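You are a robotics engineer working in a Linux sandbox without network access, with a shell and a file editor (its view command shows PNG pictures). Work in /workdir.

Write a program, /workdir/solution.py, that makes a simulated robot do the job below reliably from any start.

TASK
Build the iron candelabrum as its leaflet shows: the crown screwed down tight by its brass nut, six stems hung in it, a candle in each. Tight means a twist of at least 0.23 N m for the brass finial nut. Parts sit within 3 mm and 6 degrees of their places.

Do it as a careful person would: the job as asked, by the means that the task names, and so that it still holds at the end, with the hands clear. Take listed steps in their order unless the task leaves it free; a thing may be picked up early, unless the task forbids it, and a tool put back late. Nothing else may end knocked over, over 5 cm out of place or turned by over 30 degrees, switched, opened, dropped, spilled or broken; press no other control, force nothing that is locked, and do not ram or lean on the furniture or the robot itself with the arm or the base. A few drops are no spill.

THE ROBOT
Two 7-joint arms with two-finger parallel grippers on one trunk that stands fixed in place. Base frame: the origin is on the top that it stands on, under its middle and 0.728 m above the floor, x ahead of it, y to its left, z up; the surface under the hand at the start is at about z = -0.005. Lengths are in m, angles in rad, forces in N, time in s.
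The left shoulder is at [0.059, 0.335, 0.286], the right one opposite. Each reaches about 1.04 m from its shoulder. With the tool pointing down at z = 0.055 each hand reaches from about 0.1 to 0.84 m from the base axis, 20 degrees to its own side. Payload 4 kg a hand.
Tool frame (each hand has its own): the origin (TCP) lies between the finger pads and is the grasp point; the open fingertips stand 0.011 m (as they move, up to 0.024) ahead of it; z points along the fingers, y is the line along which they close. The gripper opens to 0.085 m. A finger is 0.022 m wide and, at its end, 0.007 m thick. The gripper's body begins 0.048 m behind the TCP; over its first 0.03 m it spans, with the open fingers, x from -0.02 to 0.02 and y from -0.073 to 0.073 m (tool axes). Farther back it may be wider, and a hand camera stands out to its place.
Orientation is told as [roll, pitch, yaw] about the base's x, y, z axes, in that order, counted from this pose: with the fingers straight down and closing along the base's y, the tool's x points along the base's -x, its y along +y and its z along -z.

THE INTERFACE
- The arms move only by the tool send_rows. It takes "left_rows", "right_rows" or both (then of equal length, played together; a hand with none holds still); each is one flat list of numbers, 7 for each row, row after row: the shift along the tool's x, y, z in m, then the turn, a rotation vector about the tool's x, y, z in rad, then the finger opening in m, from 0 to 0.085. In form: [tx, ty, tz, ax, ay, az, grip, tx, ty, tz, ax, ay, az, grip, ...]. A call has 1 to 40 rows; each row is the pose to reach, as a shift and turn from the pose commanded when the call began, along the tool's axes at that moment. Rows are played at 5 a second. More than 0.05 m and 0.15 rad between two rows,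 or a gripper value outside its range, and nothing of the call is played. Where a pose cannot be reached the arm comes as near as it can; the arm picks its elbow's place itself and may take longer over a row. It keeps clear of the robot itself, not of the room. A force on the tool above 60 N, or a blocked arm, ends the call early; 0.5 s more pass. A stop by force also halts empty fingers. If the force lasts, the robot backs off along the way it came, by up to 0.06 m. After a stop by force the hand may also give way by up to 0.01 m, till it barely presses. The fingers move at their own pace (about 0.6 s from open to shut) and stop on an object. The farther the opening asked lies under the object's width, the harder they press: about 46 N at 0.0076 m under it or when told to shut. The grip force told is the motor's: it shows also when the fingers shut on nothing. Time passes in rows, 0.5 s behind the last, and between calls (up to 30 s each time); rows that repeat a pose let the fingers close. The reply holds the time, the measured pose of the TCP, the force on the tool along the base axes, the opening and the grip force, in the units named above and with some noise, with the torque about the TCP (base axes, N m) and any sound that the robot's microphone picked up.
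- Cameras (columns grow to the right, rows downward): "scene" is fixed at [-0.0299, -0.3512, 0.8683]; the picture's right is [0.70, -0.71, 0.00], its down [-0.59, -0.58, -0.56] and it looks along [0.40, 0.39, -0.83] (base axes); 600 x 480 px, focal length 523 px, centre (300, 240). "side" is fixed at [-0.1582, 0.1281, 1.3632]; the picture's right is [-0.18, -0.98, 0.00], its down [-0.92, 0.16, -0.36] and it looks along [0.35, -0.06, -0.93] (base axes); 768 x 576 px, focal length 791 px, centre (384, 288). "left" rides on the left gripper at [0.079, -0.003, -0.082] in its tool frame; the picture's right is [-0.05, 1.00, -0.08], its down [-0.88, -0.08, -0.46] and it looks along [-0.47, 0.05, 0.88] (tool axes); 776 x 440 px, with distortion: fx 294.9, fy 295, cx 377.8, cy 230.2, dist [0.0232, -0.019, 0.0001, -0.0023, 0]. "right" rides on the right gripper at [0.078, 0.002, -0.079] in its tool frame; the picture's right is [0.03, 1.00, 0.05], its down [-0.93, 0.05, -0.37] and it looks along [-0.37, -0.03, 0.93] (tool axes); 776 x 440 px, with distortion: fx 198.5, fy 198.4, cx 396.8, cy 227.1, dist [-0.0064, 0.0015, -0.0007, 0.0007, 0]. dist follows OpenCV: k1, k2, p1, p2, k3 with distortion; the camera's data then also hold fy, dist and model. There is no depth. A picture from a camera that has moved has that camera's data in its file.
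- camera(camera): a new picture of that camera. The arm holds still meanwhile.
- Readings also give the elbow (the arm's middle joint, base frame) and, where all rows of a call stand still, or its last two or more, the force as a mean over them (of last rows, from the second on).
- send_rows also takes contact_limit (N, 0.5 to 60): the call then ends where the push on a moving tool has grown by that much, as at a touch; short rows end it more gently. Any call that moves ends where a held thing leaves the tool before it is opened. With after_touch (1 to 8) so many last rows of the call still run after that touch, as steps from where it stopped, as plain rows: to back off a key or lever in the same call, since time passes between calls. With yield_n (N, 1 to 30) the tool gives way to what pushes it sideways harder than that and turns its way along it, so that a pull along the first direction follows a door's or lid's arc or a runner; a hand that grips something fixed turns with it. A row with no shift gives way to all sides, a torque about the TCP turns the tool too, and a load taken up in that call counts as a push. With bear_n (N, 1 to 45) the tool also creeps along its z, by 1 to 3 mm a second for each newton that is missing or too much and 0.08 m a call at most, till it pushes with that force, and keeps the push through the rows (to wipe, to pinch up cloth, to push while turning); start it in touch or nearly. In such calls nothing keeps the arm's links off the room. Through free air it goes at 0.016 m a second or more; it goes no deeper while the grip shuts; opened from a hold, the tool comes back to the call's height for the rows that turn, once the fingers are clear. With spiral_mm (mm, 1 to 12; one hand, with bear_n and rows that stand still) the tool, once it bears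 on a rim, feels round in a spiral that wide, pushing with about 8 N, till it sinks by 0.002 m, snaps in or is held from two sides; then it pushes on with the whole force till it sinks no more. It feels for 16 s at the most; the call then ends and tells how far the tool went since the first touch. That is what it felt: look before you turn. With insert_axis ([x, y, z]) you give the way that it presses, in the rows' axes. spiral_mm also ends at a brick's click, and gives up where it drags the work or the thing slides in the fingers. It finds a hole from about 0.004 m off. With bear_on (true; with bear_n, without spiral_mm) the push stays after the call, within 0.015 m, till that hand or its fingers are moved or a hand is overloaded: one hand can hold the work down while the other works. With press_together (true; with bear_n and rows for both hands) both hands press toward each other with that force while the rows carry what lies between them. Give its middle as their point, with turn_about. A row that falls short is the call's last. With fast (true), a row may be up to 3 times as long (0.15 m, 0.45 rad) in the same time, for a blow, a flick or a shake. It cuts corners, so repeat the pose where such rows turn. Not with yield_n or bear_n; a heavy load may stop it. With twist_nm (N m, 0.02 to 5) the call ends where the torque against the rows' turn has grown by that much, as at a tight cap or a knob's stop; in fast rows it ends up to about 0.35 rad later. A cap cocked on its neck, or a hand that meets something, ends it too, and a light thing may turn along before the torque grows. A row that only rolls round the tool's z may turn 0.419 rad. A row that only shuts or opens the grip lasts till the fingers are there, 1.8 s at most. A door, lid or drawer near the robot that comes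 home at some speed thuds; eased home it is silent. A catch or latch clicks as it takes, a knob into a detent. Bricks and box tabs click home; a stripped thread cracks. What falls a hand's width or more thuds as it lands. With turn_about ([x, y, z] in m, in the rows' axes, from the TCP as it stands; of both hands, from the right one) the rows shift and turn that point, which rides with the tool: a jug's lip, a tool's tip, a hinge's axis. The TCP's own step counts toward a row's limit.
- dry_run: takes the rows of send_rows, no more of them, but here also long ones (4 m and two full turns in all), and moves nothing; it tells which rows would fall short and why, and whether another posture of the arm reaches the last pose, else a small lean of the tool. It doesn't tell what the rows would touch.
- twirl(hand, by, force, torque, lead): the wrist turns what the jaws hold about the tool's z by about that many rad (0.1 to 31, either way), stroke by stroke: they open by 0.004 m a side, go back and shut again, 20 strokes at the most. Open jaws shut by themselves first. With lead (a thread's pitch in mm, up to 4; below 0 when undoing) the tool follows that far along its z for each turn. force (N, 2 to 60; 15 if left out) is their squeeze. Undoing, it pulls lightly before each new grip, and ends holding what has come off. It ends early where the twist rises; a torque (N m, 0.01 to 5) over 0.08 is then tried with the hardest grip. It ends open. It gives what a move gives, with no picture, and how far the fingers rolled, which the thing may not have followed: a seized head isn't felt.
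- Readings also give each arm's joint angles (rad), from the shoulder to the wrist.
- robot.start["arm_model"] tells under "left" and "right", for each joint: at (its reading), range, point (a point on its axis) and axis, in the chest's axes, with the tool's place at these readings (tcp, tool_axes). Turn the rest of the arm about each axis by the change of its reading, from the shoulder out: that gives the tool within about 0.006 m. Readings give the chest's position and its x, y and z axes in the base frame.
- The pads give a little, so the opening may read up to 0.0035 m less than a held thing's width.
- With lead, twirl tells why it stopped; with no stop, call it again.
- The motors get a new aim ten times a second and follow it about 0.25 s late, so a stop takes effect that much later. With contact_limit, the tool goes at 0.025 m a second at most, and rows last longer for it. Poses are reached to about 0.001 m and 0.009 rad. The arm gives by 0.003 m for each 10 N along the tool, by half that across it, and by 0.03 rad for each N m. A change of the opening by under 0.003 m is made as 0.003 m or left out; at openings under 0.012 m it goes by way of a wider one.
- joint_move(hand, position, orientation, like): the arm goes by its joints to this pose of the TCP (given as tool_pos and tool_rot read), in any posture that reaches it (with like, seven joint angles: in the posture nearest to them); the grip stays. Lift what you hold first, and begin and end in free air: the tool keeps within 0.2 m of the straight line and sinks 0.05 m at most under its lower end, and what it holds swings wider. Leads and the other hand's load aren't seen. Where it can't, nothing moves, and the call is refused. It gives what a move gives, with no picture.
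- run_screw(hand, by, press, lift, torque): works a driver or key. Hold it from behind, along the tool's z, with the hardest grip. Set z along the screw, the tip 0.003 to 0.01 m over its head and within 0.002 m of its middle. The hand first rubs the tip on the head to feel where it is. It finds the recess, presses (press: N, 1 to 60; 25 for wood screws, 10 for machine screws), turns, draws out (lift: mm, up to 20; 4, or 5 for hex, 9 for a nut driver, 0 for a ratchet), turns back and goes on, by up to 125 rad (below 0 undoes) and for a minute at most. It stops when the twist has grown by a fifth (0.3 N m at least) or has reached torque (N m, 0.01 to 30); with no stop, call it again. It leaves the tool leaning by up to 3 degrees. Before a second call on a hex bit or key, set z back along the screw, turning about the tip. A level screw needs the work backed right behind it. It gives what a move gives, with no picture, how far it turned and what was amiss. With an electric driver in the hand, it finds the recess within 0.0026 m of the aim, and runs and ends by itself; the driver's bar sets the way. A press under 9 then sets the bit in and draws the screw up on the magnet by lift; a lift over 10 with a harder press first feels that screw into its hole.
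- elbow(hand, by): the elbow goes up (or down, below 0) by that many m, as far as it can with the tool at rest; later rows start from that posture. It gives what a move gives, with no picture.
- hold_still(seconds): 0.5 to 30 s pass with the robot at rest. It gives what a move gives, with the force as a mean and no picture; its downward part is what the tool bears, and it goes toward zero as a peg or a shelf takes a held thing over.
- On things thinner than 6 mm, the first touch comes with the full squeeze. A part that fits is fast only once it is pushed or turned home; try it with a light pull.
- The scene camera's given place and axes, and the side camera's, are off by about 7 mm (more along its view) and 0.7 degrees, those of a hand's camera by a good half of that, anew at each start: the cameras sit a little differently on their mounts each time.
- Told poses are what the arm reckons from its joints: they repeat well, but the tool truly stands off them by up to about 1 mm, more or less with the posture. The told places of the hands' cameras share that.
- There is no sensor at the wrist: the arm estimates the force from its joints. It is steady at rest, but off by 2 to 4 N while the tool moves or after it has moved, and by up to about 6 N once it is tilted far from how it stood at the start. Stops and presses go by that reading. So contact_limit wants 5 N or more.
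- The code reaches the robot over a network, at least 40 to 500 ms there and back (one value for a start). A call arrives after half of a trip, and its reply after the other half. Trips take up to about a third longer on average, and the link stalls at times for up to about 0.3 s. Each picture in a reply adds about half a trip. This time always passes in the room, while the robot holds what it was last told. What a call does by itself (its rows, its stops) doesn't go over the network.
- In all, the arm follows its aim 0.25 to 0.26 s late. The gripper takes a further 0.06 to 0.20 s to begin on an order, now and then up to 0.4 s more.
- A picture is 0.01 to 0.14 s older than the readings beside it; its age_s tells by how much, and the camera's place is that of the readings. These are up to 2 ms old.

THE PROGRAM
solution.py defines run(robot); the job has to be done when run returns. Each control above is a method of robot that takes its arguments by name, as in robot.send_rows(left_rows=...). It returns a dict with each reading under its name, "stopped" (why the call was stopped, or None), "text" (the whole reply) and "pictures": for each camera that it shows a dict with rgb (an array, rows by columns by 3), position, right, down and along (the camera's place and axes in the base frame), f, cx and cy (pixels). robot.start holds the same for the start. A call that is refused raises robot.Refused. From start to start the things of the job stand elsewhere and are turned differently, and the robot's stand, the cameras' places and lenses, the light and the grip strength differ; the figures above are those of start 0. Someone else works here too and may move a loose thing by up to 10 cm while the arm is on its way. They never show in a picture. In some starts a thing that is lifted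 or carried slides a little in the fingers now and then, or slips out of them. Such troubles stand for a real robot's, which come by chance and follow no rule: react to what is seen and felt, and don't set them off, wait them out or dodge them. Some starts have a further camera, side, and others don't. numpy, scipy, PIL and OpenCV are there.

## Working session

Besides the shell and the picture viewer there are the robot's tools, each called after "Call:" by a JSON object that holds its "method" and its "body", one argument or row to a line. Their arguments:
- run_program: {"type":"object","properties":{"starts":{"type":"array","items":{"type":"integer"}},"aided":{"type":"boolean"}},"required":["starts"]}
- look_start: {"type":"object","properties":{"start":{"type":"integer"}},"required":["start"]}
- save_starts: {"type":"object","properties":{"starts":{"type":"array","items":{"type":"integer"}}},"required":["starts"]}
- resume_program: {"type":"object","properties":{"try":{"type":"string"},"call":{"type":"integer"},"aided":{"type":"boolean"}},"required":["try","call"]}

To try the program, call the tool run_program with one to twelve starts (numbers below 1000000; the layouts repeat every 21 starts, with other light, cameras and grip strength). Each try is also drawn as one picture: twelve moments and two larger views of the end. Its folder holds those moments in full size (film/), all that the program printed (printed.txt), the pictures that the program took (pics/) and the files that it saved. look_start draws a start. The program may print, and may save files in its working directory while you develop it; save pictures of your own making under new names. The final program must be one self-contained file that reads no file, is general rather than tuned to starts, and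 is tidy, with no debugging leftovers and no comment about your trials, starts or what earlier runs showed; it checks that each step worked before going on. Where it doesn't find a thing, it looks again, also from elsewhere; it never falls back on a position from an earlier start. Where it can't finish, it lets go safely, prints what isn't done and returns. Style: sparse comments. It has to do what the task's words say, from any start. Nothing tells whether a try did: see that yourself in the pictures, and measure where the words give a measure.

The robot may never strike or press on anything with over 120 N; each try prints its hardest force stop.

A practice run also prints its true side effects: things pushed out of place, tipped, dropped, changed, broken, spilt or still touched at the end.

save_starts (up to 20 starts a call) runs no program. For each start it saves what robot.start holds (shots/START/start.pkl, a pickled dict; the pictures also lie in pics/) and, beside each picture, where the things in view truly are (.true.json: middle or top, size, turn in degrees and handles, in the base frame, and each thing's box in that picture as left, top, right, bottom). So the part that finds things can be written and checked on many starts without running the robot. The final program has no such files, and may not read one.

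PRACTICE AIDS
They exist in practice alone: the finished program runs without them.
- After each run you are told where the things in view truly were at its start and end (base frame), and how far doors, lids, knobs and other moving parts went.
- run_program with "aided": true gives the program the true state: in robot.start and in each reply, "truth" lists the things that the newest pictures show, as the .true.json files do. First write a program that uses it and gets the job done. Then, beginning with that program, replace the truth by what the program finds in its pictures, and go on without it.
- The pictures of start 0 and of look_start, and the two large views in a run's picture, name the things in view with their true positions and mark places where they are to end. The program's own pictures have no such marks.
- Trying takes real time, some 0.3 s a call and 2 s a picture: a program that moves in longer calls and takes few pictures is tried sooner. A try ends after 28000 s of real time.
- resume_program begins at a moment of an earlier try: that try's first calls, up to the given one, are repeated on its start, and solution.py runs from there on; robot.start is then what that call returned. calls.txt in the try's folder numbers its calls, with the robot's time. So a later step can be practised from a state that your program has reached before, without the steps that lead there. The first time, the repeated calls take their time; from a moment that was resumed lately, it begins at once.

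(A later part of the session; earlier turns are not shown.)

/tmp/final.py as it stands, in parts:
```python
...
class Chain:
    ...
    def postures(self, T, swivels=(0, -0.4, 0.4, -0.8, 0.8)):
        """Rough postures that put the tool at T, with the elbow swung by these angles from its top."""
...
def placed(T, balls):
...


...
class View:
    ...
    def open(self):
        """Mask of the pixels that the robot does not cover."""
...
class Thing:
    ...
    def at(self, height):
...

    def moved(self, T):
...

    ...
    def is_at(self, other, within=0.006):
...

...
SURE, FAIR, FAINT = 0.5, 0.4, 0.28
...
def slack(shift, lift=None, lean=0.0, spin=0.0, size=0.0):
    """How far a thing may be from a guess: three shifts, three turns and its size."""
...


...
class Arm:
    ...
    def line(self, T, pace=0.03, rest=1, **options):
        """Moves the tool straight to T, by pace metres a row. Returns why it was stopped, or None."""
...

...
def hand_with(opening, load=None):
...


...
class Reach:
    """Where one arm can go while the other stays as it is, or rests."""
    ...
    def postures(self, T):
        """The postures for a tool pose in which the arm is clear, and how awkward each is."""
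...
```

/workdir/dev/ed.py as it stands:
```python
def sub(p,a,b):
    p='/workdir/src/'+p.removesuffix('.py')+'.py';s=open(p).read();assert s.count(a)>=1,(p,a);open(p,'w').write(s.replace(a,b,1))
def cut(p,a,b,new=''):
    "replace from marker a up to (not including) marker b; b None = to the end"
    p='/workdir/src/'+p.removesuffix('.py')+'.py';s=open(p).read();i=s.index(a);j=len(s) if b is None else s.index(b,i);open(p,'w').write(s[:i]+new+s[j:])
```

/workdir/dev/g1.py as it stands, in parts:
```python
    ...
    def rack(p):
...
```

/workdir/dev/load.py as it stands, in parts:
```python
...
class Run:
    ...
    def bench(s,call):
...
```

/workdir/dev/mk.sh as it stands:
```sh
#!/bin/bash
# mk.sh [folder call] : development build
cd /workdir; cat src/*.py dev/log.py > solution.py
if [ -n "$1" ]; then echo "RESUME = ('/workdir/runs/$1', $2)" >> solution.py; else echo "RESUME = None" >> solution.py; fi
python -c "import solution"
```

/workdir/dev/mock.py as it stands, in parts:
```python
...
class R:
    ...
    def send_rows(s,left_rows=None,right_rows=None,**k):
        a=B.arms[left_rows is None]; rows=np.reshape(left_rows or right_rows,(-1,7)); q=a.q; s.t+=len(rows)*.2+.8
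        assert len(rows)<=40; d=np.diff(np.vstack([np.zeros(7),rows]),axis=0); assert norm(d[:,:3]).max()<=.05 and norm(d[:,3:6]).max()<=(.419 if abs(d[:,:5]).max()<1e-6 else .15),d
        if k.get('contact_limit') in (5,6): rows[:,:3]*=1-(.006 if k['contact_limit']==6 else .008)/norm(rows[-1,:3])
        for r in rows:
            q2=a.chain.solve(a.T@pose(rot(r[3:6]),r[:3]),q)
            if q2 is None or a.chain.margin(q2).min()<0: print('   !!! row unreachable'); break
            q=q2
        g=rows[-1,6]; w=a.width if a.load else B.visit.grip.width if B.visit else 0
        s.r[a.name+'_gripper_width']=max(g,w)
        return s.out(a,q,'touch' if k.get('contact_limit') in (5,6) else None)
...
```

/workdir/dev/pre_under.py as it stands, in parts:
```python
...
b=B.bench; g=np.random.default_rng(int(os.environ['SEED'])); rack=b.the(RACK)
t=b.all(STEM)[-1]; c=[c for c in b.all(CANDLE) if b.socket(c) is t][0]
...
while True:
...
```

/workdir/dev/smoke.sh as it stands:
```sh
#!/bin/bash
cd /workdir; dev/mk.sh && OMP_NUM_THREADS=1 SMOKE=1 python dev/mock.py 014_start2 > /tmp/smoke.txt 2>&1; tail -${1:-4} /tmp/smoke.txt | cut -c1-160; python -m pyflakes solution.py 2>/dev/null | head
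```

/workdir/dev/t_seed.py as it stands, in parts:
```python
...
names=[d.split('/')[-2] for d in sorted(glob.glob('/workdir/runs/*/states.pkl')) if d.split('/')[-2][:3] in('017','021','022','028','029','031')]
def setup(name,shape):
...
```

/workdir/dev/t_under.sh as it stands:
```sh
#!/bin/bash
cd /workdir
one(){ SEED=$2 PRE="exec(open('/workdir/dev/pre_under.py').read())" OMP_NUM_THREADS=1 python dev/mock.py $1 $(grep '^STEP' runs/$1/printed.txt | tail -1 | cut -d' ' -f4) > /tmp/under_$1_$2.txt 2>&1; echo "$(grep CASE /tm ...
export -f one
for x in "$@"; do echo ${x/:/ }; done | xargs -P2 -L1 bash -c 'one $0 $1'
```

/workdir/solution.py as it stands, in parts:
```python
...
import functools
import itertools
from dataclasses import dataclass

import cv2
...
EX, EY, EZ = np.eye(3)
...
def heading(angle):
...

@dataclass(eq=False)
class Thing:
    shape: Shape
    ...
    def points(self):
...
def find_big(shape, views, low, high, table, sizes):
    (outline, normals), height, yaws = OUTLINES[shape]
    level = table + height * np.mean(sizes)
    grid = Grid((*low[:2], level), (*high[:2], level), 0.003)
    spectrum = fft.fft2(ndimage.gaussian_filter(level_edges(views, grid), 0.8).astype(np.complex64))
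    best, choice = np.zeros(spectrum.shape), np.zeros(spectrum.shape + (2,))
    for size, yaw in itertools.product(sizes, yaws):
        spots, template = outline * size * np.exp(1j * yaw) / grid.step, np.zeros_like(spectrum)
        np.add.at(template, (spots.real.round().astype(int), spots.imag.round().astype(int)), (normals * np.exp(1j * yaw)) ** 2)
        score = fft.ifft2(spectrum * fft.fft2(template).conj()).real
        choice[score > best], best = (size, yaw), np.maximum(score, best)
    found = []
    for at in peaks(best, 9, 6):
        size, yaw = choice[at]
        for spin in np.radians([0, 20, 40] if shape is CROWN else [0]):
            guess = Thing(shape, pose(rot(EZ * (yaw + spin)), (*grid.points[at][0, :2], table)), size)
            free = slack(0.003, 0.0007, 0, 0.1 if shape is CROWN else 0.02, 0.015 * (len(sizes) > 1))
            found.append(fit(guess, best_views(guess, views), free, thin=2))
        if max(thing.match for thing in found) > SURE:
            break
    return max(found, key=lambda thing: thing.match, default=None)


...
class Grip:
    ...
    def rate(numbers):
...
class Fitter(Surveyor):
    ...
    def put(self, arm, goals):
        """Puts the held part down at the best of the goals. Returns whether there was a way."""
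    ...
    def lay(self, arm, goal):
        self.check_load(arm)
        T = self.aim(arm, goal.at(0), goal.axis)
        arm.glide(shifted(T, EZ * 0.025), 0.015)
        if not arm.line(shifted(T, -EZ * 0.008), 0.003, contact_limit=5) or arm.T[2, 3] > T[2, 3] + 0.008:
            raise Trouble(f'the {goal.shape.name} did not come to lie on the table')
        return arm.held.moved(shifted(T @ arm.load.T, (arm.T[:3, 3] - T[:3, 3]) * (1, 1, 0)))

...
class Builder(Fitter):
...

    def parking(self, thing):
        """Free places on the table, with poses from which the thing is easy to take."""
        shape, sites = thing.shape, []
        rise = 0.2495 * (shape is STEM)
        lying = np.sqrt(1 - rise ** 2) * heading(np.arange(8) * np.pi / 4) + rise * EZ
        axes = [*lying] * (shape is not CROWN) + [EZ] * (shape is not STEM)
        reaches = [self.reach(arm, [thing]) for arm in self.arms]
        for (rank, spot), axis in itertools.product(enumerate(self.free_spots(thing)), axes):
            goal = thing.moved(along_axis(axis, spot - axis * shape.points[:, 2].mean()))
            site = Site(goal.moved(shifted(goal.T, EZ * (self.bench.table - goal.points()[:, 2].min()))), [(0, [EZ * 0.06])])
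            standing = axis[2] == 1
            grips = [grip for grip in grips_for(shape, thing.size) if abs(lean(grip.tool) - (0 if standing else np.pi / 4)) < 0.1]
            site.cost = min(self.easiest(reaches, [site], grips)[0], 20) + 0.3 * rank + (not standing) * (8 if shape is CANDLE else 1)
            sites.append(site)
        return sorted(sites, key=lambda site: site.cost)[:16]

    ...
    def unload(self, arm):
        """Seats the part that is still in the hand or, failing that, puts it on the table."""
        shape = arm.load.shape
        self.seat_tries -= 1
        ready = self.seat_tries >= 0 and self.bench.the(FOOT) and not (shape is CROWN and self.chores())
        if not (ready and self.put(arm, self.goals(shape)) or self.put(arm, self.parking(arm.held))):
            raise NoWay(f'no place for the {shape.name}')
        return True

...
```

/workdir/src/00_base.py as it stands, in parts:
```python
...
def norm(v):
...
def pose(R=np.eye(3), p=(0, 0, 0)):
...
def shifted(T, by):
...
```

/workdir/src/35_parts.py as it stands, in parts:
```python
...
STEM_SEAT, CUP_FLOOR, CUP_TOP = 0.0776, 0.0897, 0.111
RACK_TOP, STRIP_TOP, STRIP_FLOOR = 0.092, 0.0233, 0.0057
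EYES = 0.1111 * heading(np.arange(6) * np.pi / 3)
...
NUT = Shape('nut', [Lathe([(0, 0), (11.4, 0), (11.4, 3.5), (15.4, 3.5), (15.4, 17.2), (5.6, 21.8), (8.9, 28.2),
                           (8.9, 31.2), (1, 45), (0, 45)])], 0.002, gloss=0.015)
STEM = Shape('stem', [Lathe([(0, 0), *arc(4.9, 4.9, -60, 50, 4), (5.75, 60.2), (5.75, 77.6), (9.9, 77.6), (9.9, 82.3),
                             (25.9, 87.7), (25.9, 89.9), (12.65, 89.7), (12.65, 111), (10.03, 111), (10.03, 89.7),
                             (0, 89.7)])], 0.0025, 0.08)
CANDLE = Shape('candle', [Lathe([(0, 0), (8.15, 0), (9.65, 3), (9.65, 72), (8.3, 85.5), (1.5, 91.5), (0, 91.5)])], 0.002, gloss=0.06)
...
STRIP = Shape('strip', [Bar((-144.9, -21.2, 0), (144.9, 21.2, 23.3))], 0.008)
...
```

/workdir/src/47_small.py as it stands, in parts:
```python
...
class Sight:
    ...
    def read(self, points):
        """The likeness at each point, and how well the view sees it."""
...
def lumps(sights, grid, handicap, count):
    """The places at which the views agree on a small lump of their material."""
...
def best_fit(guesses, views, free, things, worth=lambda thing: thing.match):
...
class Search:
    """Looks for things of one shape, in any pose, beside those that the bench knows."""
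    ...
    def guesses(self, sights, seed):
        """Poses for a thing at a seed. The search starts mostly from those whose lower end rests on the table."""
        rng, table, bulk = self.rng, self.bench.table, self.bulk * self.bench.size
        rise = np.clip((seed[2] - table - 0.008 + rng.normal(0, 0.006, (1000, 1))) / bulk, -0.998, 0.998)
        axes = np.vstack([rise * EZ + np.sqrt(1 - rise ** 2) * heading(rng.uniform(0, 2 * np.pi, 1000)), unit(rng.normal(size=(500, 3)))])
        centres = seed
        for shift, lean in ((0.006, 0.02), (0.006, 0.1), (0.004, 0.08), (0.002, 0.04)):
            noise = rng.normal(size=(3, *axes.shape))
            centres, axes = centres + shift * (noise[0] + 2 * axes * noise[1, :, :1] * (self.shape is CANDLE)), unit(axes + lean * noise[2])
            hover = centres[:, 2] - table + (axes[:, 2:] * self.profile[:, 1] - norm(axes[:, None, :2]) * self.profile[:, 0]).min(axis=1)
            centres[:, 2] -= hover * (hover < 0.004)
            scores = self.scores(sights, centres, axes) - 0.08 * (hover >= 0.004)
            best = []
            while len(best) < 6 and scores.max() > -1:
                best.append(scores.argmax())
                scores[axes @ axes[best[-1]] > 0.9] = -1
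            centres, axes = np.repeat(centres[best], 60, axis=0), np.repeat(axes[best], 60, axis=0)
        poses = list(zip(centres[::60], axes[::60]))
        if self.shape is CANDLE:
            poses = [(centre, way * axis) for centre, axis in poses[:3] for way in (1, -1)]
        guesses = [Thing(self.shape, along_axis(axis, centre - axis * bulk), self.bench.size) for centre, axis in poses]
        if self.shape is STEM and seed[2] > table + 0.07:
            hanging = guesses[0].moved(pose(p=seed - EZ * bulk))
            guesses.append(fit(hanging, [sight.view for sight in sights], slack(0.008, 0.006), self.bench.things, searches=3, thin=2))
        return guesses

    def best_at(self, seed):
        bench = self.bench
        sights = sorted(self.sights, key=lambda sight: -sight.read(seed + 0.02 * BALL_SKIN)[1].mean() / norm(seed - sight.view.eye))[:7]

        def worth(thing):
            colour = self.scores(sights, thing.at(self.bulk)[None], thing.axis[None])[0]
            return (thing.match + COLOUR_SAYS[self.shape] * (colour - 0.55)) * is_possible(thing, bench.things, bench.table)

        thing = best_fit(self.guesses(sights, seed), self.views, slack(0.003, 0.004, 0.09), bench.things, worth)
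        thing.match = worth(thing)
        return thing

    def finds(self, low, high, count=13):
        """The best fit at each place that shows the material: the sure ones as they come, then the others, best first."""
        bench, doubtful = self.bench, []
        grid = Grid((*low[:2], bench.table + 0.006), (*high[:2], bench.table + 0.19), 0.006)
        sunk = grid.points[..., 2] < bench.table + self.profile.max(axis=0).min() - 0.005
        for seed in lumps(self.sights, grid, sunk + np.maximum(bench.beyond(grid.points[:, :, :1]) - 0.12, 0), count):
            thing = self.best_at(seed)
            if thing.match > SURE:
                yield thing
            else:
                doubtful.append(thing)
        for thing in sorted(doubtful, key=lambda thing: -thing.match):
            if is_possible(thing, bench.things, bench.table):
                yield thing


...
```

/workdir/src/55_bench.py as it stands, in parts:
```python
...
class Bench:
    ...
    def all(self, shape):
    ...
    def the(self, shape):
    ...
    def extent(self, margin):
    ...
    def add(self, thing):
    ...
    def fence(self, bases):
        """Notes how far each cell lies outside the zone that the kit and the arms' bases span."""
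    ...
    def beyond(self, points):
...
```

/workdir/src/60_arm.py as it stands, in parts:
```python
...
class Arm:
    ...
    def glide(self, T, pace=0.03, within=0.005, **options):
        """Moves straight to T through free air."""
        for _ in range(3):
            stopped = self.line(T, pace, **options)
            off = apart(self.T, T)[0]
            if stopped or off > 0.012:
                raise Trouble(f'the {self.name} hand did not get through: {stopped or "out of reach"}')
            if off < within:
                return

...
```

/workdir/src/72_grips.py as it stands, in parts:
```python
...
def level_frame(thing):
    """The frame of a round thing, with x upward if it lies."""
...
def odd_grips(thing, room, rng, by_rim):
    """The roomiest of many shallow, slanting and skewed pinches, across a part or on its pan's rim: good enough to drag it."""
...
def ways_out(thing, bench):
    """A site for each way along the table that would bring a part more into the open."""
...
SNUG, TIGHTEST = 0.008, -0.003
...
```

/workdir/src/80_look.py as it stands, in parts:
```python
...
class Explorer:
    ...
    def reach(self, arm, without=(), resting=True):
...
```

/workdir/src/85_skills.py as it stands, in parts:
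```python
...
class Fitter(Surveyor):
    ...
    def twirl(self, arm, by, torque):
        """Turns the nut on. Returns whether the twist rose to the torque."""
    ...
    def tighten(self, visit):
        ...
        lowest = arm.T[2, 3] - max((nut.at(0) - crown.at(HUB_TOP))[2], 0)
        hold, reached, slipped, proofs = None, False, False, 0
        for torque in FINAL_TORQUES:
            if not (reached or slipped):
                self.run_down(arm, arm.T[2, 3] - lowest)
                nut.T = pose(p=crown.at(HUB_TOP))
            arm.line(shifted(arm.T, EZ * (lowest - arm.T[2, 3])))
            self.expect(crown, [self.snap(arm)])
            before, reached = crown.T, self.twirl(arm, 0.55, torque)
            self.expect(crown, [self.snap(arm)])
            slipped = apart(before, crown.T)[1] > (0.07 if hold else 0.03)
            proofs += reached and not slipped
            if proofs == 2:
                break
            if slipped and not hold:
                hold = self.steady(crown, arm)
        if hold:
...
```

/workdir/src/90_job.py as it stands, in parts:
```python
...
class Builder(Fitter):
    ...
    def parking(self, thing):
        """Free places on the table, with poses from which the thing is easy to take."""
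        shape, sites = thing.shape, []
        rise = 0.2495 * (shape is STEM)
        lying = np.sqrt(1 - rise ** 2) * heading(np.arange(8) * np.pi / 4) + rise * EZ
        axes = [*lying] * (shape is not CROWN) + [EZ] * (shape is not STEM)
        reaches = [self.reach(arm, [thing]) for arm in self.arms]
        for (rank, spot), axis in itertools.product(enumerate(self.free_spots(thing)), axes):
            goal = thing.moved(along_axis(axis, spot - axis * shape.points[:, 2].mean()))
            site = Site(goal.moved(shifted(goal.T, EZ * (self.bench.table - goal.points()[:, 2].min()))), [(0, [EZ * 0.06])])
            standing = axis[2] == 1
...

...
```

```bash
cd /workdir && tail -8 /tmp/under_021_start17_2.txt; cat /tmp/under_022_start19_13.txt; cat > dev/pre2.py <<'E'
exec(open('/workdir/dev/pre_under.py').read())
print('rack',rack.at(0),'strip',b.the(STRIP).at(0),'wall',b.wall[1],b.size,'pan',t.at(.089))
sites=ways_out(t,B.bench); print([(np.round(s.ways[0][1][0][:2],3).tolist(),round(float(s.cost),1)) for s in sites[:6]])
room=Reach(B.arms[0],B.bench,B.trunk,[t]).room
for rim in (0,1):
  G=odd_grips(t,room,B.rng,rim); gap=lambda g:room(placed(level_frame(t)@g.tool,hand_with(g.width+g.play+SNUG)))
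  for g in sorted(G,key=lambda g:-gap(g))[:3]:
    T=level_frame(t)@g.tool; h=hand_with(g.width+g.play+SNUG)
    print(rim,'z',T[:3,2],'x',T[:3,0],'cost %.1f w %.0f play %.0f gap %.1f'%(g.cost,1e3*g.width,1e3*g.play,1e3*gap(g)),h[room(placed(T,h)[:,None]).argmin()],[len(B.reach(a,[t]).postures(T)[0]) for a in B.arms],[len(a.chain.postures(T)) for a in B.arms])
sys.exit()
E
for x in "021_start15 513 10" "022_start10 421 11"; do set -- $x; SEED=$3 PRE="exec(open('/workdir/dev/pre2.py').read())" python dev/mock.py $1 $2; done
```

```text
  File "/workdir/solution.py", line 2573, in fit
    r = _fit0(*a, **k); _last.append(r); del _last[:-12]; return r
  File "/workdir/solution.py", line 642, in fit
    seen = Evidence(changed(), views, others, pivot + frame @ total[:3], frame, spread, total[7], thin * (2 if searching else 1))
  File "/workdir/solution.py", line 580, in __init__
    if not view.sees(view.project(thing.points()[::len(thing.shape.points) // 12])).any():
           ^^^^^^^^^
AttributeError: 'NoneType' object has no attribute 'sees'
CASE 022_start19 13 pan at [-0.013  0.056] axis [0.897 0.365]
STEP at call 465 t0 cpu0 [1, 1, 5, 5]
 GRASP stem [364.5 -204.5 -4.4] t75.6 left cost 37.7 lean 34 w10/18 way [-11.9 1.6 3.0]
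STEP at call 465 t22 cpu6 [1, 1, 5, 5]
no place for the stem
STEP at call 465 t22 cpu8 [1, 1, 5, 5]
no place for the stem
STEP at call 465 t22 cpu10 [1, 1, 5, 5]
no place for the stem
STEP at call 465 t22 cpu12 [1, 1, 5, 5]
no place for the stem
STEP at call 465 t22 cpu14 [1, 1, 5, 5]
no place for the stem
STEP at call 465 t22 cpu17 [1, 1, 5, 5]
no place for the stem
STEP at call 465 t22 cpu19 [1, 1, 5, 5]
no place for the stem
STEP at call 465 t22 cpu21 [1, 1, 5, 5]
no place for the stem
STEP at call 465 t22 cpu23 [1, 1, 5, 5]
no place for the stem
STEP at call 465 t22 cpu25 [1, 1, 5, 5]
no place for the stem
STEP at call 465 t22 cpu26 [1, 1, 5, 5]
no place for the stem
STEP at call 465 t22 cpu28 [1, 1, 5, 5]
no place for the stem
STEP at call 465 t22 cpu30 [1, 1, 5, 5]
no place for the stem
STEP at call 465 t22 cpu32 [1, 1, 5, 5]
no place for the stem
STEP at call 465 t22 cpu34 [1, 1, 5, 5]
no place for the stem
STEP at call 465 t22 cpu36 [1, 1, 5, 5]
no place for the stem
STEP at call 465 t22 cpu38 [1, 1, 5, 5]
no place for the stem
STEP at call 465 t22 cpu40 [1, 1, 5, 5]
no place for the stem
STEP at call 465 t22 cpu43 [1, 1, 5, 5]
no place for the stem
STEP at call 465 t22 cpu45 [1, 1, 5, 5]
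no place for the stem
STEP at call 465 t22 cpu46 [1, 1, 5, 5]
no place for the stem
STEP at call 465 t22 cpu48 [1, 1, 5, 5]
no place for the stem
STEP at call 465 t22 cpu50 [1, 1, 5, 5]
no place for the stem
STEP at call 465 t22 cpu52 [1, 1, 5, 5]
no place for the stem
UNDONE ['1 x stem not in place', '1 x candle not in place'] t22 cpu54
CASE 021_start15 10 pan at [-0.023 -0.024] axis [-0.78   0.574]
rack [ 0.355 -0.145 -0.01 ] strip [ 0.203 -0.166 -0.009] wall 0.6300000000000002 0.9599143032748194 pan [ 0.332 -0.169  0.015]
[([0.119, -0.013], 4.2), ([0.11, 0.048], 4.8), ([-0.08, 0.009], 6.5), ([-0.064, 0.047], 6.9), ([-0.05, 0.006], 8.0), ([0.08, -0.009], 9.2)]
0 z [ 0.667 -0.498 -0.554] x [0.673 0.085 0.735] cost 4.1 w 24 play 11 gap -3.1 [ 0.01  -0.061 -0.075  0.011] [8, 8] [16, 18]
0 z [ 0.761  0.135 -0.634] x [-0.573  0.598 -0.56 ] cost 5.1 w 24 play 0 gap -7.8 [-0.01   0.038 -0.026  0.011] [9, 0] [18, 0]
0 z [ 0.836  0.018 -0.549] x [ 0.425 -0.654  0.626] cost 3.9 w 24 play 0 gap -9.2 [ 0.01  -0.026 -0.02   0.011] [10, 0] [18, 0]
1 z [ 0.365  0.897 -0.25 ] x [0.559 0.003 0.829] cost 3.3 w 4 play 2 gap -11.0 [ 0.01   0.016 -0.043  0.011] [0, 16] [0, 18]
1 z [ 0.353  0.878 -0.323] x [0.609 0.046 0.792] cost 3.6 w 4 play 3 gap -11.1 [ 0.01   0.035 -0.034  0.011] [0, 0] [0, 16]
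1 z [ 0.36   0.89  -0.279] x [0.593 0.013 0.805] cost 4.0 w 4 play 3 gap -11.1 [ 0.01   0.016 -0.043  0.011] [0, 14] [0, 18]
CASE 022_start10 11 pan at [ 0.    -0.025] axis [-0.625 -0.74 ]
rack [ 0.186 -0.171 -0.005] strip [ 0.07  -0.072 -0.005] wall 0.5400000000000001 1.002946057208577 pan [ 0.187 -0.197  0.021]
[([0.092, -0.077], 1.8), ([0.041, -0.113], 1.8), ([0.061, -0.052], 3.8), ([0.027, -0.075], 5.3), ([-0.092, 0.077], 6.3), ([0.038, -0.032], 9.2)]
0 z [-0.337  0.353 -0.873] x [ 0.757  0.653 -0.028] cost 1.3 w 33 play 8 gap -10.8 [-0.01  -0.026 -0.045  0.011] [18, 0] [18, 18]
0 z [-0.413  0.245 -0.877] x [-0.574 -0.818  0.042] cost 2.2 w 25 play 0 gap -10.9 [-0.01   0.027 -0.021  0.011] [16, 0] [16, 18]
0 z [-0.233  0.427 -0.874] x [0.844 0.535 0.036] cost 2.4 w 20 play 8 gap -11.0 [-0.01  -0.04  -0.027  0.011] [17, 0] [17, 0]
1 z [-0.041 -0.112 -0.993] x [ 0.843 -0.537  0.025] cost 2.6 w 4 play 0 gap -9.6 [ 0.01  -0.028 -0.026  0.011] [13, 0] [16, 0]
1 z [ 0.017 -0.076 -0.997] x [ 0.537 -0.84   0.073] cost 4.6 w 4 play 5 gap -10.6 [-0.01  -0.03  -0.026  0.011] [11, 0] [17, 0]
1 z [-0.011 -0.124 -0.992] x [ 0.832 -0.551  0.06 ] cost 2.2 w 4 play 0 gap -10.6 [ 0.01  -0.028 -0.026  0.011] [13, 0] [17, 0]
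```

```bash
cd /workdir && grep -v "^    \|^  File.*solution.py.*in g$" /tmp/under_021_start17_2.txt | head -20 | cut -c1-140; python - <<'E'
exec(open('dev/ed.py').read())
cut('72_grips','''    found = []
    for best in sorted(map(rate''','''@dataclass(eq=False)
class Site''','''    found, score = [], operator.itemgetter(0)
    for slant, turn in itertools.product((0.6, 1.1), np.arange(10) * np.pi / 5):
        trials = rng.uniform(low, high, (120, 7))
        trials[:, 1:3] = 0.2 * trials[:, 1:3] + slant * heading(turn)[:2]
        best = min(map(rate, trials), key=score)
        for spread in np.linspace(0.1, 0.01, 200) if best[2] else ():
            best = min(best, rate(np.clip(rng.normal(best[1], spread * (high - low)), low, high)), key=score)
        found.append(best[2])
    return list(filter(None, found))


''')
sub('00_base','import itertools\n','import itertools\nimport operator\n')
sub('90_job','def parking(self, thing):','def parking(self, thing, lift=0.0):')
sub('90_job','EZ * (self.bench.table - goal.points()[:, 2].min()))), [(0, [EZ * 0.06])])','EZ * (self.bench.table + lift - goal.points()[:, 2].min()))), [(0, [EZ * 0.06])])')
sub('90_job','or self.put(arm, self.parking(arm.held))):','or self.put(arm, self.parking(arm.held, 0.003))):')
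sub('90_job','                    self.put(arm, self.parking(arm.held))','                    self.put(arm, self.parking(arm.held, 0.003))')
sub('85_skills','-EZ * 0.008), 0.003, contact_limit=5)','-EZ * 0.01), 0.003, contact_limit=5)')
E
sed -i 's/else .008)/else .01)/' dev/mock.py; dev/mk.sh; timeout 500 dev/t_under.sh 021_start15:10 022_start10:11 022_start19:13 021_start17:6
```

```text
CASE 021_start17 2 pan at [ 0.053 -0.019] axis [0.913 0.324]
STEP at call 425 t0 cpu1 [1, 1, 5, 5]
 GRASP stem [433.8 -232.4 1.4] t75.6 right cost 16.7 lean 18 w25/34 way [75.4 26.7 3.0]
STEP at call 425 t42 cpu20 [1, 1, 5, 5]
 GRASP stem [509.1 -205.6 1.4] t75.6 left cost 16.2 lean 20 w25/42 way [22.8 -19.5 3.0]
 ROUTE right legs 2 len 4.3 hazard 15.0/15.0/0.0 gap 6/6/30 cpu 1.3
 ROUTE left legs 2 len 2.2 hazard 11.6/11.6/0.0 gap 26/18/30 cpu 1.9
 INSERT stem [358.8 40.5 56.4] t0.0 left cost 10.4 lean 89 w25/43 way [0.0 0.0 81.9]
   !!! row unreachable
   !!! row unreachable
the stem did not find its seat
  askew stem [363.0 31.2 140.3] t0.0 m 
   !!! row unreachable
Traceback (most recent call last):
  File "/workdir/dev/mock.py", line 48, in <module>
  File "/workdir/solution.py", line 2493, in work
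  File "/workdir/solution.py", line 2468, in recover
  File "/workdir/solution.py", line 2099, in inspect
  File "/workdir/solution.py", line 2573, in fit
  File "/workdir/solution.py", line 642, in fit
CASE 022_start10 11 pan at [ 0.    -0.025] axis [-0.625 -0.74 ] grasps 0 noway 0 UNDONE ['1 x stem not in place', '1 x ca
CASE 021_start15 10 pan at [-0.023 -0.024] axis [-0.78   0.574] grasps 2 noway 0 UNDONE [] t136 cpu43
CASE 022_start19 13 pan at [-0.013  0.056] axis [0.897 0.365] grasps 2 noway 0 UNDONE [] t137 cpu14
CASE 021_start17 6 pan at [-0.006 -0.017] axis [-0.75  -0.613] grasps 2 noway 0 UNDONE [] t128 cpu30
```

```bash
cd /workdir && sed -i 's/key=lambda g:-gap(g))\[:3\]/key=lambda g:-gap(g)-.1*(lean(level_frame(t)@g.tool)>.85))[:5]/' dev/pre2.py; for x in "022_start10 421 11"; do set -- $x; SEED=$3 PRE="exec(open('/workdir/dev/pre2.py').read())" python dev/mock.py $1 $2; done; python dev/t_map.py 022_start10 421
```

```text
CASE 022_start10 11 pan at [ 0.    -0.025] axis [-0.625 -0.74 ]
rack [ 0.186 -0.171 -0.005] strip [ 0.07  -0.072 -0.005] wall 0.5400000000000001 1.002946057208577 pan [ 0.187 -0.197  0.021]
[([0.092, -0.077], 1.8), ([0.041, -0.113], 1.8), ([0.061, -0.052], 3.8), ([0.027, -0.075], 5.3), ([-0.092, 0.077], 6.3), ([0.038, -0.032], 9.2)]
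0 z [-0.338  0.347 -0.875] x [-0.705 -0.709 -0.008] cost 2.2 w 25 play 0 gap -10.7 [ 0.01   0.024 -0.032  0.011] [16, 0] [18, 0]
0 z [-0.341  0.236 -0.91 ] x [ 0.808  0.568 -0.155] cost 2.6 w 26 play 8 gap -10.9 [ 0.01  -0.043 -0.028  0.011] [16, 0] [18, 16]
0 z [-0.43   0.271 -0.861] x [ 0.65   0.755 -0.086] cost 2.1 w 25 play 0 gap -11.1 [-0.01  -0.038 -0.027  0.011] [16, 0] [16, 16]
0 z [-0.409  0.267 -0.873] x [-0.518 -0.855 -0.019] cost 3.7 w 25 play 0 gap -11.1 [ 0.01   0.038 -0.027  0.011] [16, 0] [16, 16]
0 z [-0.176  0.404 -0.897] x [0.739 0.657 0.151] cost 2.8 w 25 play 10 gap -11.1 [ 0.01  -0.028 -0.033  0.011] [17, 0] [17, 0]
1 z [ 0.196  0.937 -0.289] x [0.278 0.23  0.933] cost 9.3 w 4 play 7 gap -15.5 [ 0.     0.    -0.12   0.047] [0, 0] [0, 18]
1 z [ 0.195  0.937 -0.291] x [0.262 0.236 0.936] cost 8.7 w 4 play 11 gap -15.7 [ 0.     0.    -0.12   0.047] [0, 0] [0, 18]
1 z [ 0.205  0.936 -0.287] x [0.243 0.235 0.941] cost 9.0 w 4 play 11 gap -16.3 [ 0.     0.    -0.12   0.047] [0, 0] [0, 18]
1 z [ 0.937  0.197 -0.289] x [0.252 0.194 0.948] cost 8.0 w 4 play 8 gap -24.8 [ 0.    -0.016 -0.092  0.03 ] [0, 0] [14, 16]
1 z [ 0.923  0.134 -0.361] x [-0.301 -0.333 -0.893] cost 7.7 w 4 play 9 gap -29.8 [ 0.083  0.    -0.096  0.025] [2, 0] [18, 16]
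```

View /workdir/v/a.png

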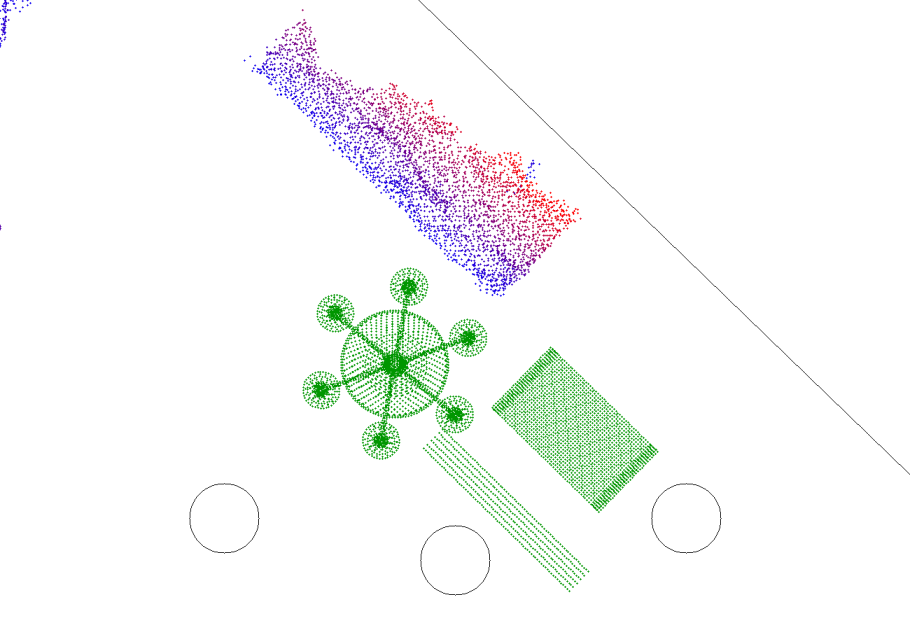

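```bash
cd /workdir && cat > dev/t_find.py <<'E'
exec(open('/workdir/dev/t_seed.py').read().split("if __name__")[0])
for name in names[int(sys.argv[1])::2]:
    out=[]
    for shape in (STEM,NUT,CANDLE):
        try: V,b,want=setup(name,shape)
        except Exception as e: out.append(str(e)); break
        if not want: continue
        b.fence([np.array([.06,.335,.28]),np.array([.06,-.335,.28])]); n=0
        for t in Search(shape,V,b,np.random.default_rng(1)).finds(*b.extent(.3)):
            if t.match>FAIR:
                b.add(t); n+=1
                if not any(t.is_at(w,.008) for w in want): out.append('FALSE %s %.2f %s'%(shape.name,t.match,t.at(0)))
                if n==len(want): break
        if n<len(want): out.append('MISSED '+shape.name)
    if out: print(name,*out,flush=True)
print('done',time.process_time())
E
(timeout 570 python dev/t_find.py 0 & timeout 570 python dev/t_find.py 1; wait) 2>&1 | tail
```

```text
017_start3 MISSED stem
017_start5 MISSED stem
021_start16 FALSE nut 0.60 [0.1683 0.381  0.0136]
031_start1007 MISSED stem
done 255.509503151
029_start64 MISSED stem
031_start1004 MISSED stem
done 338.302924867
```

```bash
cd /workdir && cat > dev/t_find2.py <<'E'
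exec(open('/workdir/dev/t_seed.py').read().split("if __name__")[0])
for name in sys.argv[1:]:
    V,b,want=setup(name,STEM); b.fence([np.array([.06,.335,.28]),np.array([.06,-.335,.28])])
    S=Search(STEM,V,b,np.random.default_rng(1)); f=S.best_at; seeds=[]
    S.best_at=lambda s:(seeds.append(s),Thing(STEM,np.eye(4),1))[1]; list(S.finds(*b.extent(.3)))
    for w in want:
        k=int(norm(np.array(seeds)-w.at(S.bulk)).argmin()); R=[f(seeds[k]) for _ in range(5)]
        print(name,'rank',k,'seed off',seeds[k]-w.at(S.bulk),'true fit %.2f'%best_fit([w],V,slack(.003,.004,.09),b.things).match,['%.2f%s'%(t.match,'*'*t.is_at(w,.008)) for t in R],flush=True)
E
sed -i "s/'\*'\*t.is_at(w,.008)/'*'*int(t.is_at(w,.008))/" dev/t_find2.py; (python dev/t_find2.py 017_start3 017_start5 & python dev/t_find2.py 029_start64 031_start1004 031_start1007; wait); grep -h "nut \[" runs/021_start16/printed.txt | head -4 | cut -c1-120
```

```text
017_start3 rank 0 seed off [ 0.0038 -0.0084  0.0052] true fit 0.66 ['0.66*', '0.66*', '0.66*', '0.66*', '0.67*']
029_start64 rank 0 seed off [-0.0026 -0.0031 -0.0064] true fit 0.62 ['0.62*', '0.62*', '0.62*', '0.62*', '0.62*']
017_start3 rank 1 seed off [-0.0066 -0.0137  0.0068] true fit 0.58 ['0.33*', '0.57*', '0.38*', '0.52*', '0.35*']
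029_start64 rank 1 seed off [ 0.003   0.0045 -0.0177] true fit 0.54 ['0.59*', '0.25', '0.24', '0.24', '0.59*']
017_start5 rank 0 seed off [ 0.0107 -0.0049  0.0079] true fit 0.51 ['0.37*', '0.49*', '0.48*', '0.50*', '0.45*']
031_start1004 rank 5 seed off [-0.0128  0.0094  0.0118] true fit 0.51 ['0.31', '0.23', '0.25', '0.20', '0.25']
017_start5 rank 1 seed off [ 0.011  -0.0016  0.0102] true fit 0.53 ['0.54*', '0.53*', '0.54*', '0.53*', '0.54*']
017_start5 rank 4 seed off [-0.0104  0.0064 -0.0022] true fit 0.55 ['0.55*', '0.55*', '0.55*', '0.56*', '0.55*']
031_start1007 rank 0 seed off [-0.0078  0.0099 -0.0038] true fit 0.63 ['0.63*', '0.63*', '0.62*', '0.63*', '0.63*']
031_start1007 rank 1 seed off [ 0.0144  0.0052 -0.0033] true fit 0.53 ['0.29*', '0.54*', '0.29*', '0.54*', '0.54*']
     nut [169.0 384.8 5.3] t56.5 m0.56 
 GRASP nut [169.0 384.8 5.3] t56.5 left cost 3.8 lean 56 w32/50 way [0.0 0.0 110.0]
   see nut [169.0 384.8 5.3] t56.5 moved [-1.5 0.0 0.2] m0.27 n1 NOT SEEN  TRUE [-0.4 1.7 -5.1] t90
     nut [167.9 381.1 14.0] t90.9 m0.55 missing [] hints []
```

```bash
cd /workdir && python - <<'E'
exec(open('dev/ed.py').read())
sub('35_parts','RACK_TOP, STRIP_TOP','# The slope of a stem that lies on the table.\nSTEM_RISE = 0.2495\nRACK_TOP, STRIP_TOP')
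sub('90_job','rise = 0.2495 * (shape is STEM)','rise = STEM_RISE * (shape is STEM)')
sub('47_small','''-0.998, 0.998)
''','''-0.998, 0.998)
        rise[:400] = STEM_RISE * (self.shape is STEM) if seed[2] < table + 0.045 else rise[:400]
''')
sub('47_small','''        thing = best_fit(self.guesses(sights, seed), self.views, slack(0.003, 0.004, 0.09), bench.things, worth)
''','''        free = slack(0.003, 0.004, 0.09)
        thing = best_fit(self.guesses(sights, seed), self.views, free, bench.things, worth)
        if thing.match > 0.9 * FAINT:
            slid = [thing.moved(shifted(thing.T, thing.axis * by)) for by in (0, -0.005, 0.005)]
            thing = max(thing, best_fit(slid, self.views, free, bench.things, worth), key=worth)
''')
cut('47_small','''        for seed in lumps(self.sights, grid, sunk''','''        for thing in sorted(doubtful''','''        seeds = lumps(self.sights, grid, sunk + np.maximum(bench.beyond(grid.points[:, :, :1]) - 0.12, 0), count)
        for seed in seeds + 2 * seeds[:6]:
            if all(norm(known.at(self.bulk) - seed) > 0.015 for known in bench.all(self.shape)):
                thing = self.best_at(seed)
                if thing.match > SURE:
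                    yield thing
                else:
                    doubtful.append(thing)
''')
E
(python dev/t_find2.py 017_start3 017_start5 & python dev/t_find2.py 029_start64 031_start1004 031_start1007; wait)
```

```text
029_start64 rank 0 seed off [-0.0026 -0.0031 -0.0064] true fit 0.62 ['0.62*', '0.62*', '0.62*', '0.62*', '0.62*']
017_start3 rank 0 seed off [ 0.0038 -0.0084  0.0052] true fit 0.66 ['0.66*', '0.66*', '0.67*', '0.67*', '0.67*']
017_start3 rank 1 seed off [-0.0066 -0.0137  0.0068] true fit 0.58 ['0.38*', '0.57*', '0.57*', '0.57*', '0.56*']
029_start64 rank 1 seed off [ 0.003   0.0045 -0.0177] true fit 0.54 ['0.59*', '0.26', '0.24', '0.24', '0.59*']
017_start5 rank 0 seed off [ 0.0107 -0.0049  0.0079] true fit 0.51 ['0.47*', '0.47*', '0.50*', '0.51*', '0.49*']
031_start1004 rank 5 seed off [-0.0128  0.0094  0.0118] true fit 0.51 ['0.25', '0.49*', '0.25', '0.24', '0.22']
017_start5 rank 1 seed off [ 0.011  -0.0016  0.0102] true fit 0.53 ['0.54*', '0.24', '0.54*', '0.26', '0.54*']
031_start1007 rank 0 seed off [-0.0078  0.0099 -0.0038] true fit 0.63 ['0.63*', '0.63*', '0.62*', '0.63*', '0.63*']
017_start5 rank 4 seed off [-0.0104  0.0064 -0.0022] true fit 0.55 ['0.55*', '0.55*', '0.55*', '0.55*', '0.55*']
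031_start1007 rank 1 seed off [ 0.0144  0.0052 -0.0033] true fit 0.53 ['0.29*', '0.54*', '0.28*', '0.54*', '0.54*']
```

```bash
cd /workdir && cat > dev/t_find3.py <<'E'
exec(open('/workdir/dev/t_seed.py').read().split("if __name__")[0])
for name in sys.argv[1:]:
    V,b,want=setup(name,STEM); b.fence([np.array([.06,.335,.28]),np.array([.06,-.335,.28])])
    S=Search(STEM,V,b,np.random.default_rng(1)); f=S.best_at; seeds=[]
    S.best_at=lambda s:(seeds.append(s),Thing(STEM,np.eye(4),1))[1]; list(S.finds(*b.extent(.3)))
    w=want[min(1,len(want)-1)]; k=int(norm(np.array(seeds)-w.at(S.bulk)).argmin()); g0=S.guesses
    def g(*a):
        G=g0(*a); t=min(G,key=lambda t:norm(t.at(0)-w.at(0))+norm(t.at(.09)-w.at(.09))); print(name,'best guess tip',np.round(1e3*(t.at(0)-w.at(0))),'pan',np.round(1e3*(t.at(.09)-w.at(.09))),end=' '); return G
    S.guesses=g
    for _ in range(4):
        t=f(seeds[k]); print('-> tip',np.round(1e3*(t.at(0)-w.at(0))),'pan',np.round(1e3*(t.at(.09)-w.at(.09))),'%.2f'%t.match,flush=True)
E
(python dev/t_find3.py 017_start5 031_start1007 >/tmp/a & python dev/t_find3.py 029_start64 031_start1004; wait; cat /tmp/a)
```

```text
029_start64 best guess tip [  6. -11. -14.] pan [ -0.  -1. -14.] -> tip [-0. -1.  0.] pan [-0. -0.  0.] 0.59
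029_start64 best guess tip [ -6.  15. -14.] pan [ -6.  15. -14.] -> tip [ -9.  16. -14.] pan [ -7.  13. -14.] 0.24
029_start64 best guess tip [  9. -11. -14.] pan [  1.  -2. -15.] -> tip [-0. -2.  0.] pan [-0. -0.  0.] 0.59
029_start64 best guess tip [ -6.  15. -14.] pan [ -6.  15. -14.] -> tip [ -9.  16. -14.] pan [ -7.  13. -14.] 0.24
031_start1004 best guess tip [ 0. 18. -1.] pan [-15.   9.  19.] -> tip [62. 61. 64.] pan [-10.   5.  14.] 0.25
031_start1004 best guess tip [-4. -3. -0.] pan [-9. -4.  3.] -> tip [ 1. -0. -0.] pan [ 1. -0. -1.] 0.49
031_start1004 best guess tip [-2. 18. -1.] pan [-8. 10. 19.] -> tip [52. 19. 34.] pan [-1. -2. -3.] 0.25
031_start1004 best guess tip [ 2. 16. -1.] pan [-18.   8.  15.] -> tip [66. 81. 96.] pan [-1.  7. 28.] 0.24
017_start5 best guess tip [-4. -5. -0.] pan [-2. -3.  8.] -> tip [ 0.  0. -0.] pan [ 0.  0. -0.] 0.54
017_start5 best guess tip [-11. -18.  -1.] pan [  6. -20.  10.] -> tip [ -44. -151.    4.] pan [ 3. 14.  2.] 0.22
017_start5 best guess tip [-6. -0.  2.] pan [ 6. -5.  1.] -> tip [ 0.  0. -0.] pan [ 0.  0. -0.] 0.54
017_start5 best guess tip [-2. -7. -1.] pan [-5. -2. 10.] -> tip [ 0.  0. -0.] pan [ 0.  0. -0.] 0.53
031_start1007 best guess tip [-3.  2. -1.] pan [10.  3.  3.] -> tip [-1. -0. -3.] pan [10. -0.  0.] 0.28
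031_start1007 best guess tip [ 0.  3. -1.] pan [7. 3. 3.] -> tip [ 1. -0. -1.] pan [ 0.  0. -0.] 0.54
031_start1007 best guess tip [-2. -3. -1.] pan [12. -3.  0.] -> tip [-1. -0. -3.] pan [ 9. -1. -2.] 0.30
031_start1007 best guess tip [ 1.  1. -1.] pan [8. 1. 0.] -> tip [ 1. -0. -1.] pan [ 0.  0. -0.] 0.54
```

```bash
cd /workdir && python - <<'E'
exec(open('dev/ed.py').read())
cut('47_small','''        if thing.match > 0.9 * FAINT:''','''        thing.match = worth(thing)''','''        if 0.8 * FAINT < thing.match < SURE:
            # Shadows can look like iron and draw the guesses aside.
            nearby = [thing.moved(thing.T @ pose(p=0.007 * way)) for way in np.vstack([np.eye(3), -np.eye(3)])]
            thing = max(thing, best_fit(nearby, self.views, free, bench.things, worth), key=worth)
''')
E
(python dev/t_find2.py 017_start3 017_start5 & python dev/t_find2.py 029_start64 031_start1004 031_start1007; wait); dev/smoke.sh 2>&1 | tail -4
```

```text
017_start3 rank 0 seed off [ 0.0038 -0.0084  0.0052] true fit 0.66 ['0.66*', '0.66*', '0.67*', '0.67*', '0.67*']
029_start64 rank 0 seed off [-0.0026 -0.0031 -0.0064] true fit 0.62 ['0.62*', '0.62*', '0.62*', '0.62*', '0.62*']
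017_start3 rank 1 seed off [-0.0066 -0.0137  0.0068] true fit 0.58 ['0.57*', '0.57*', '0.57*', '0.57*', '0.58*']
029_start64 rank 1 seed off [ 0.003   0.0045 -0.0177] true fit 0.54 ['0.59*', '0.25', '0.25', '0.25', '0.59*']
017_start5 rank 0 seed off [ 0.0107 -0.0049  0.0079] true fit 0.51 ['0.49*', '0.49*', '0.51*', '0.50*', '0.50*']
031_start1004 rank 5 seed off [-0.0128  0.0094  0.0118] true fit 0.51 ['0.25', '0.51*', '0.26', '0.29', '0.22']
017_start5 rank 1 seed off [ 0.011  -0.0016  0.0102] true fit 0.53 ['0.54*', '0.26', '0.54*', '0.51*', '0.54*']
031_start1007 rank 0 seed off [-0.0078  0.0099 -0.0038] true fit 0.63 ['0.63*', '0.63*', '0.62*', '0.62*', '0.63*']
017_start5 rank 4 seed off [-0.0104  0.0064 -0.0022] true fit 0.55 ['0.55*', '0.55*', '0.55*', '0.55*', '0.55*']
031_start1007 rank 1 seed off [ 0.0144  0.0052 -0.0033] true fit 0.53 ['0.54*', '0.54*', '0.54*', '0.54*', '0.54*']
   see candle [222.2 -135.2 133.3] t0.0 moved [0.1 0.2 -1.0] m0.11 n3  
 FOUND missing [] hints []
STEP at call 467 t0 cpu55 [1, 1, 6, 6]
UNDONE [] t1511 cpu55
```

```bash
cd /workdir && awk '/STEP at call 155/,/STEP at call 203/' runs/031_start1004/printed.txt | grep -v joint | cut -c1-175 | grep "twirl\|crown\|STEADY"; grep -B7 -A2 "out of reach" runs/031_start1004/printed.txt | cut -c1-220
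```

```text
    #170 twirl l t464 [383.9 74.7 153.0] F [ 0. -1. -0.] w42.5 !fingers rolled: 12.566 !strokes: 5
    #172 twirl l t524 [383.6 75.9 151.4] F [ 0. -1.  0.] w42.5 !fingers rolled: 12.566 !strokes: 5
    #174 twirl l t584 [384.7 75.6 149.6] F [ 2. -1.  1.] w42.5 !fingers rolled: 12.566 !strokes: 5
    #176 twirl l t627 [383.1 74.1 147.6] F [ 0. -0. -1.] w42.5 !fingers rolled: 7.016 !strokes: 4 !stopped: the twist at the wrist rose to the torque asked for
   see crown [383.9 74.2 109.7] t0.0 moved [0.9 -0.8 0.7] m0.65 n1 yaw-4.1  TRUE [0.1 -0.2 -0.0] t0
    #179 twirl l t635 [382.9 74.0 147.9] F [ 2. -1. -0.] w42.0 !fingers rolled: 0.559 !strokes: 1
   see crown [383.4 73.8 109.6] t0.0 moved [-0.6 -0.3 -0.1] m0.31 n1 yaw-27.1  TRUE [0.6 0.2 0.0] t0
 GRASP crown [383.4 73.8 109.6] t0.0 right cost 2.8 lean 44 w18/36 way [0.0 0.0 1.0]
   see crown [383.7 73.7 109.5] t0.0 moved [0.3 -0.1 -0.1] m0.64 n1 yaw-27.1  TRUE [0.3 0.3 0.1] t0
   see crown [383.8 74.0 109.3] t0.0 moved [0.0 0.3 -0.2] m0.65 n2 yaw-27.1  TRUE [0.2 0.0 0.3] t0
 STEADY True
   see crown [383.4 74.0 109.8] t0.0 moved [-0.4 0.0 0.4] m0.62 n1 yaw-27.1  TRUE [0.6 0.0 -0.2] t0
    #191 twirl l t665 [383.4 74.2 146.6] F [ 1. -2.  0.] w42.0 !fingers rolled: 0.105 !strokes: 2 !stopped: the twist at the wrist rose to the torque asked for
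   see crown [383.7 73.9 109.6] t0.0 moved [0.3 -0.1 -0.2] m0.60 n1 yaw-27.0  TRUE [0.3 0.1 -0.0] t0
   see crown [383.7 73.9 109.6] t0.0 moved [0.1 0.1 -0.0] m0.61 n1 yaw-27.1  TRUE [0.3 0.1 0.0] t0
    #195 twirl l t678 [383.5 74.3 147.6] F [ 0.  0. -0.] w42.0 !fingers rolled: 0.017 !strokes: 2 !stopped: the twist at the wrist rose to the torque asked for
   see crown [383.3 73.9 109.7] t0.0 moved [-0.5 0.0 0.1] m0.61 n1 yaw-27.1  TRUE [0.7 0.1 -0.0] t0
   see crown [383.9 73.5 109.4] t0.0 moved [0.7 -0.4 -0.2] m0.60 n1 yaw-27.1  TRUE [0.1 0.5 0.2] t0
    #361 send_ l t1067 [390.1 -29.7 216.0] F [ 3. -1.  6.] w18.0
    #362 send_ l t1070 [389.9 -29.6 215.7] F [ 3.  0. 11.] w18.0 bear_n=11
    #363 send_ l t1073 [389.7 -29.6 211.3] F [ 1.  2. 18.] w18.0 bear_n=20
   held candle [390.3 -30.3 134.3] t0.1 slid [0.5 -0.2 0.3] m 0.53 0.53 0.49  TRUE [-0.2 0.3 0.4] t0
   inserted, off [0.4 -1.4 -0.7]
    #365 send_ l t1075 [389.6 -29.5 211.4] F [-0. -1.  0.] w36.3
    #366 send_ l t1078 [388.6 -28.7 273.5] F [ 2. -1.  1.] w36.3
the left hand did not get through: out of reach
    #367 send_ l t1080 [390.0 -29.5 286.8] F [ 0. -2. -1.] w36.3
    #368 send_ l t1081 [390.0 -29.5 286.6] F [ 2. -1. -0.] w85.1
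```

```bash
cd /workdir && for f in runs/02[2-9]_*/printed.txt runs/031*/printed.txt; do grep twirl $f | sed 's/.*rolled: \([0-9.-]*\) !strokes: [0-9]*\(.\{0,2\}\).*/\1\2/' | awk '$1<0.7{printf "%s%s ",$1,$2} END{printf "| "}'; done
```

```text
0.017! 0.017! | 0.524! 0.017! 0.017! 0.0! | 0.017! 0.017! | 0.017! 0.0! | 0.0! 0.0! | 0.14! 0.017! | 0.14! 0.0! | 0.017! 0.017! 0.017! | | | | | | 0.035! 0.017! 0.017! | 0.105! 0.017! | 0.14! 0.017! | 0.14! 0.017! 0.017! | 0.017! 0.017! | 0.017! 0.017! | 0.017! 0.559 0.0! 0.559 0.0! 0.0! | 0.017! 0.0! | 0.14! 0.017! | 0.017! 0.017! | 0.017! 0.017! | 0.017! 0.559 0.0! 0.559 0.035! 0.559 0.0! 0.017! | 0.017! 0.0! | 0.035! 0.017! 0.017! | 0.017! 0.0! | 0.017! 0.017! | 0.559 0.105! 0.017! | 0.017! 0.017! | 
```

```bash
cd /workdir && python - <<'E'
exec(open('dev/ed.py').read())
sub('85_skills','self.twirl(arm, 0.55, torque)','self.twirl(arm, 0.36, torque)')
sub('60_arm','''        for _ in range(3):
            stopped = self.line(T, pace, **options)''','''        for most in (0.03, 0.012, 0.012):
            stopped = self.line(T, pace, **options)''')
sub('60_arm','if stopped or off > 0.012:','if stopped or off > most:')
E
dev/mk.sh && echo ok
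```

```text
ok
```

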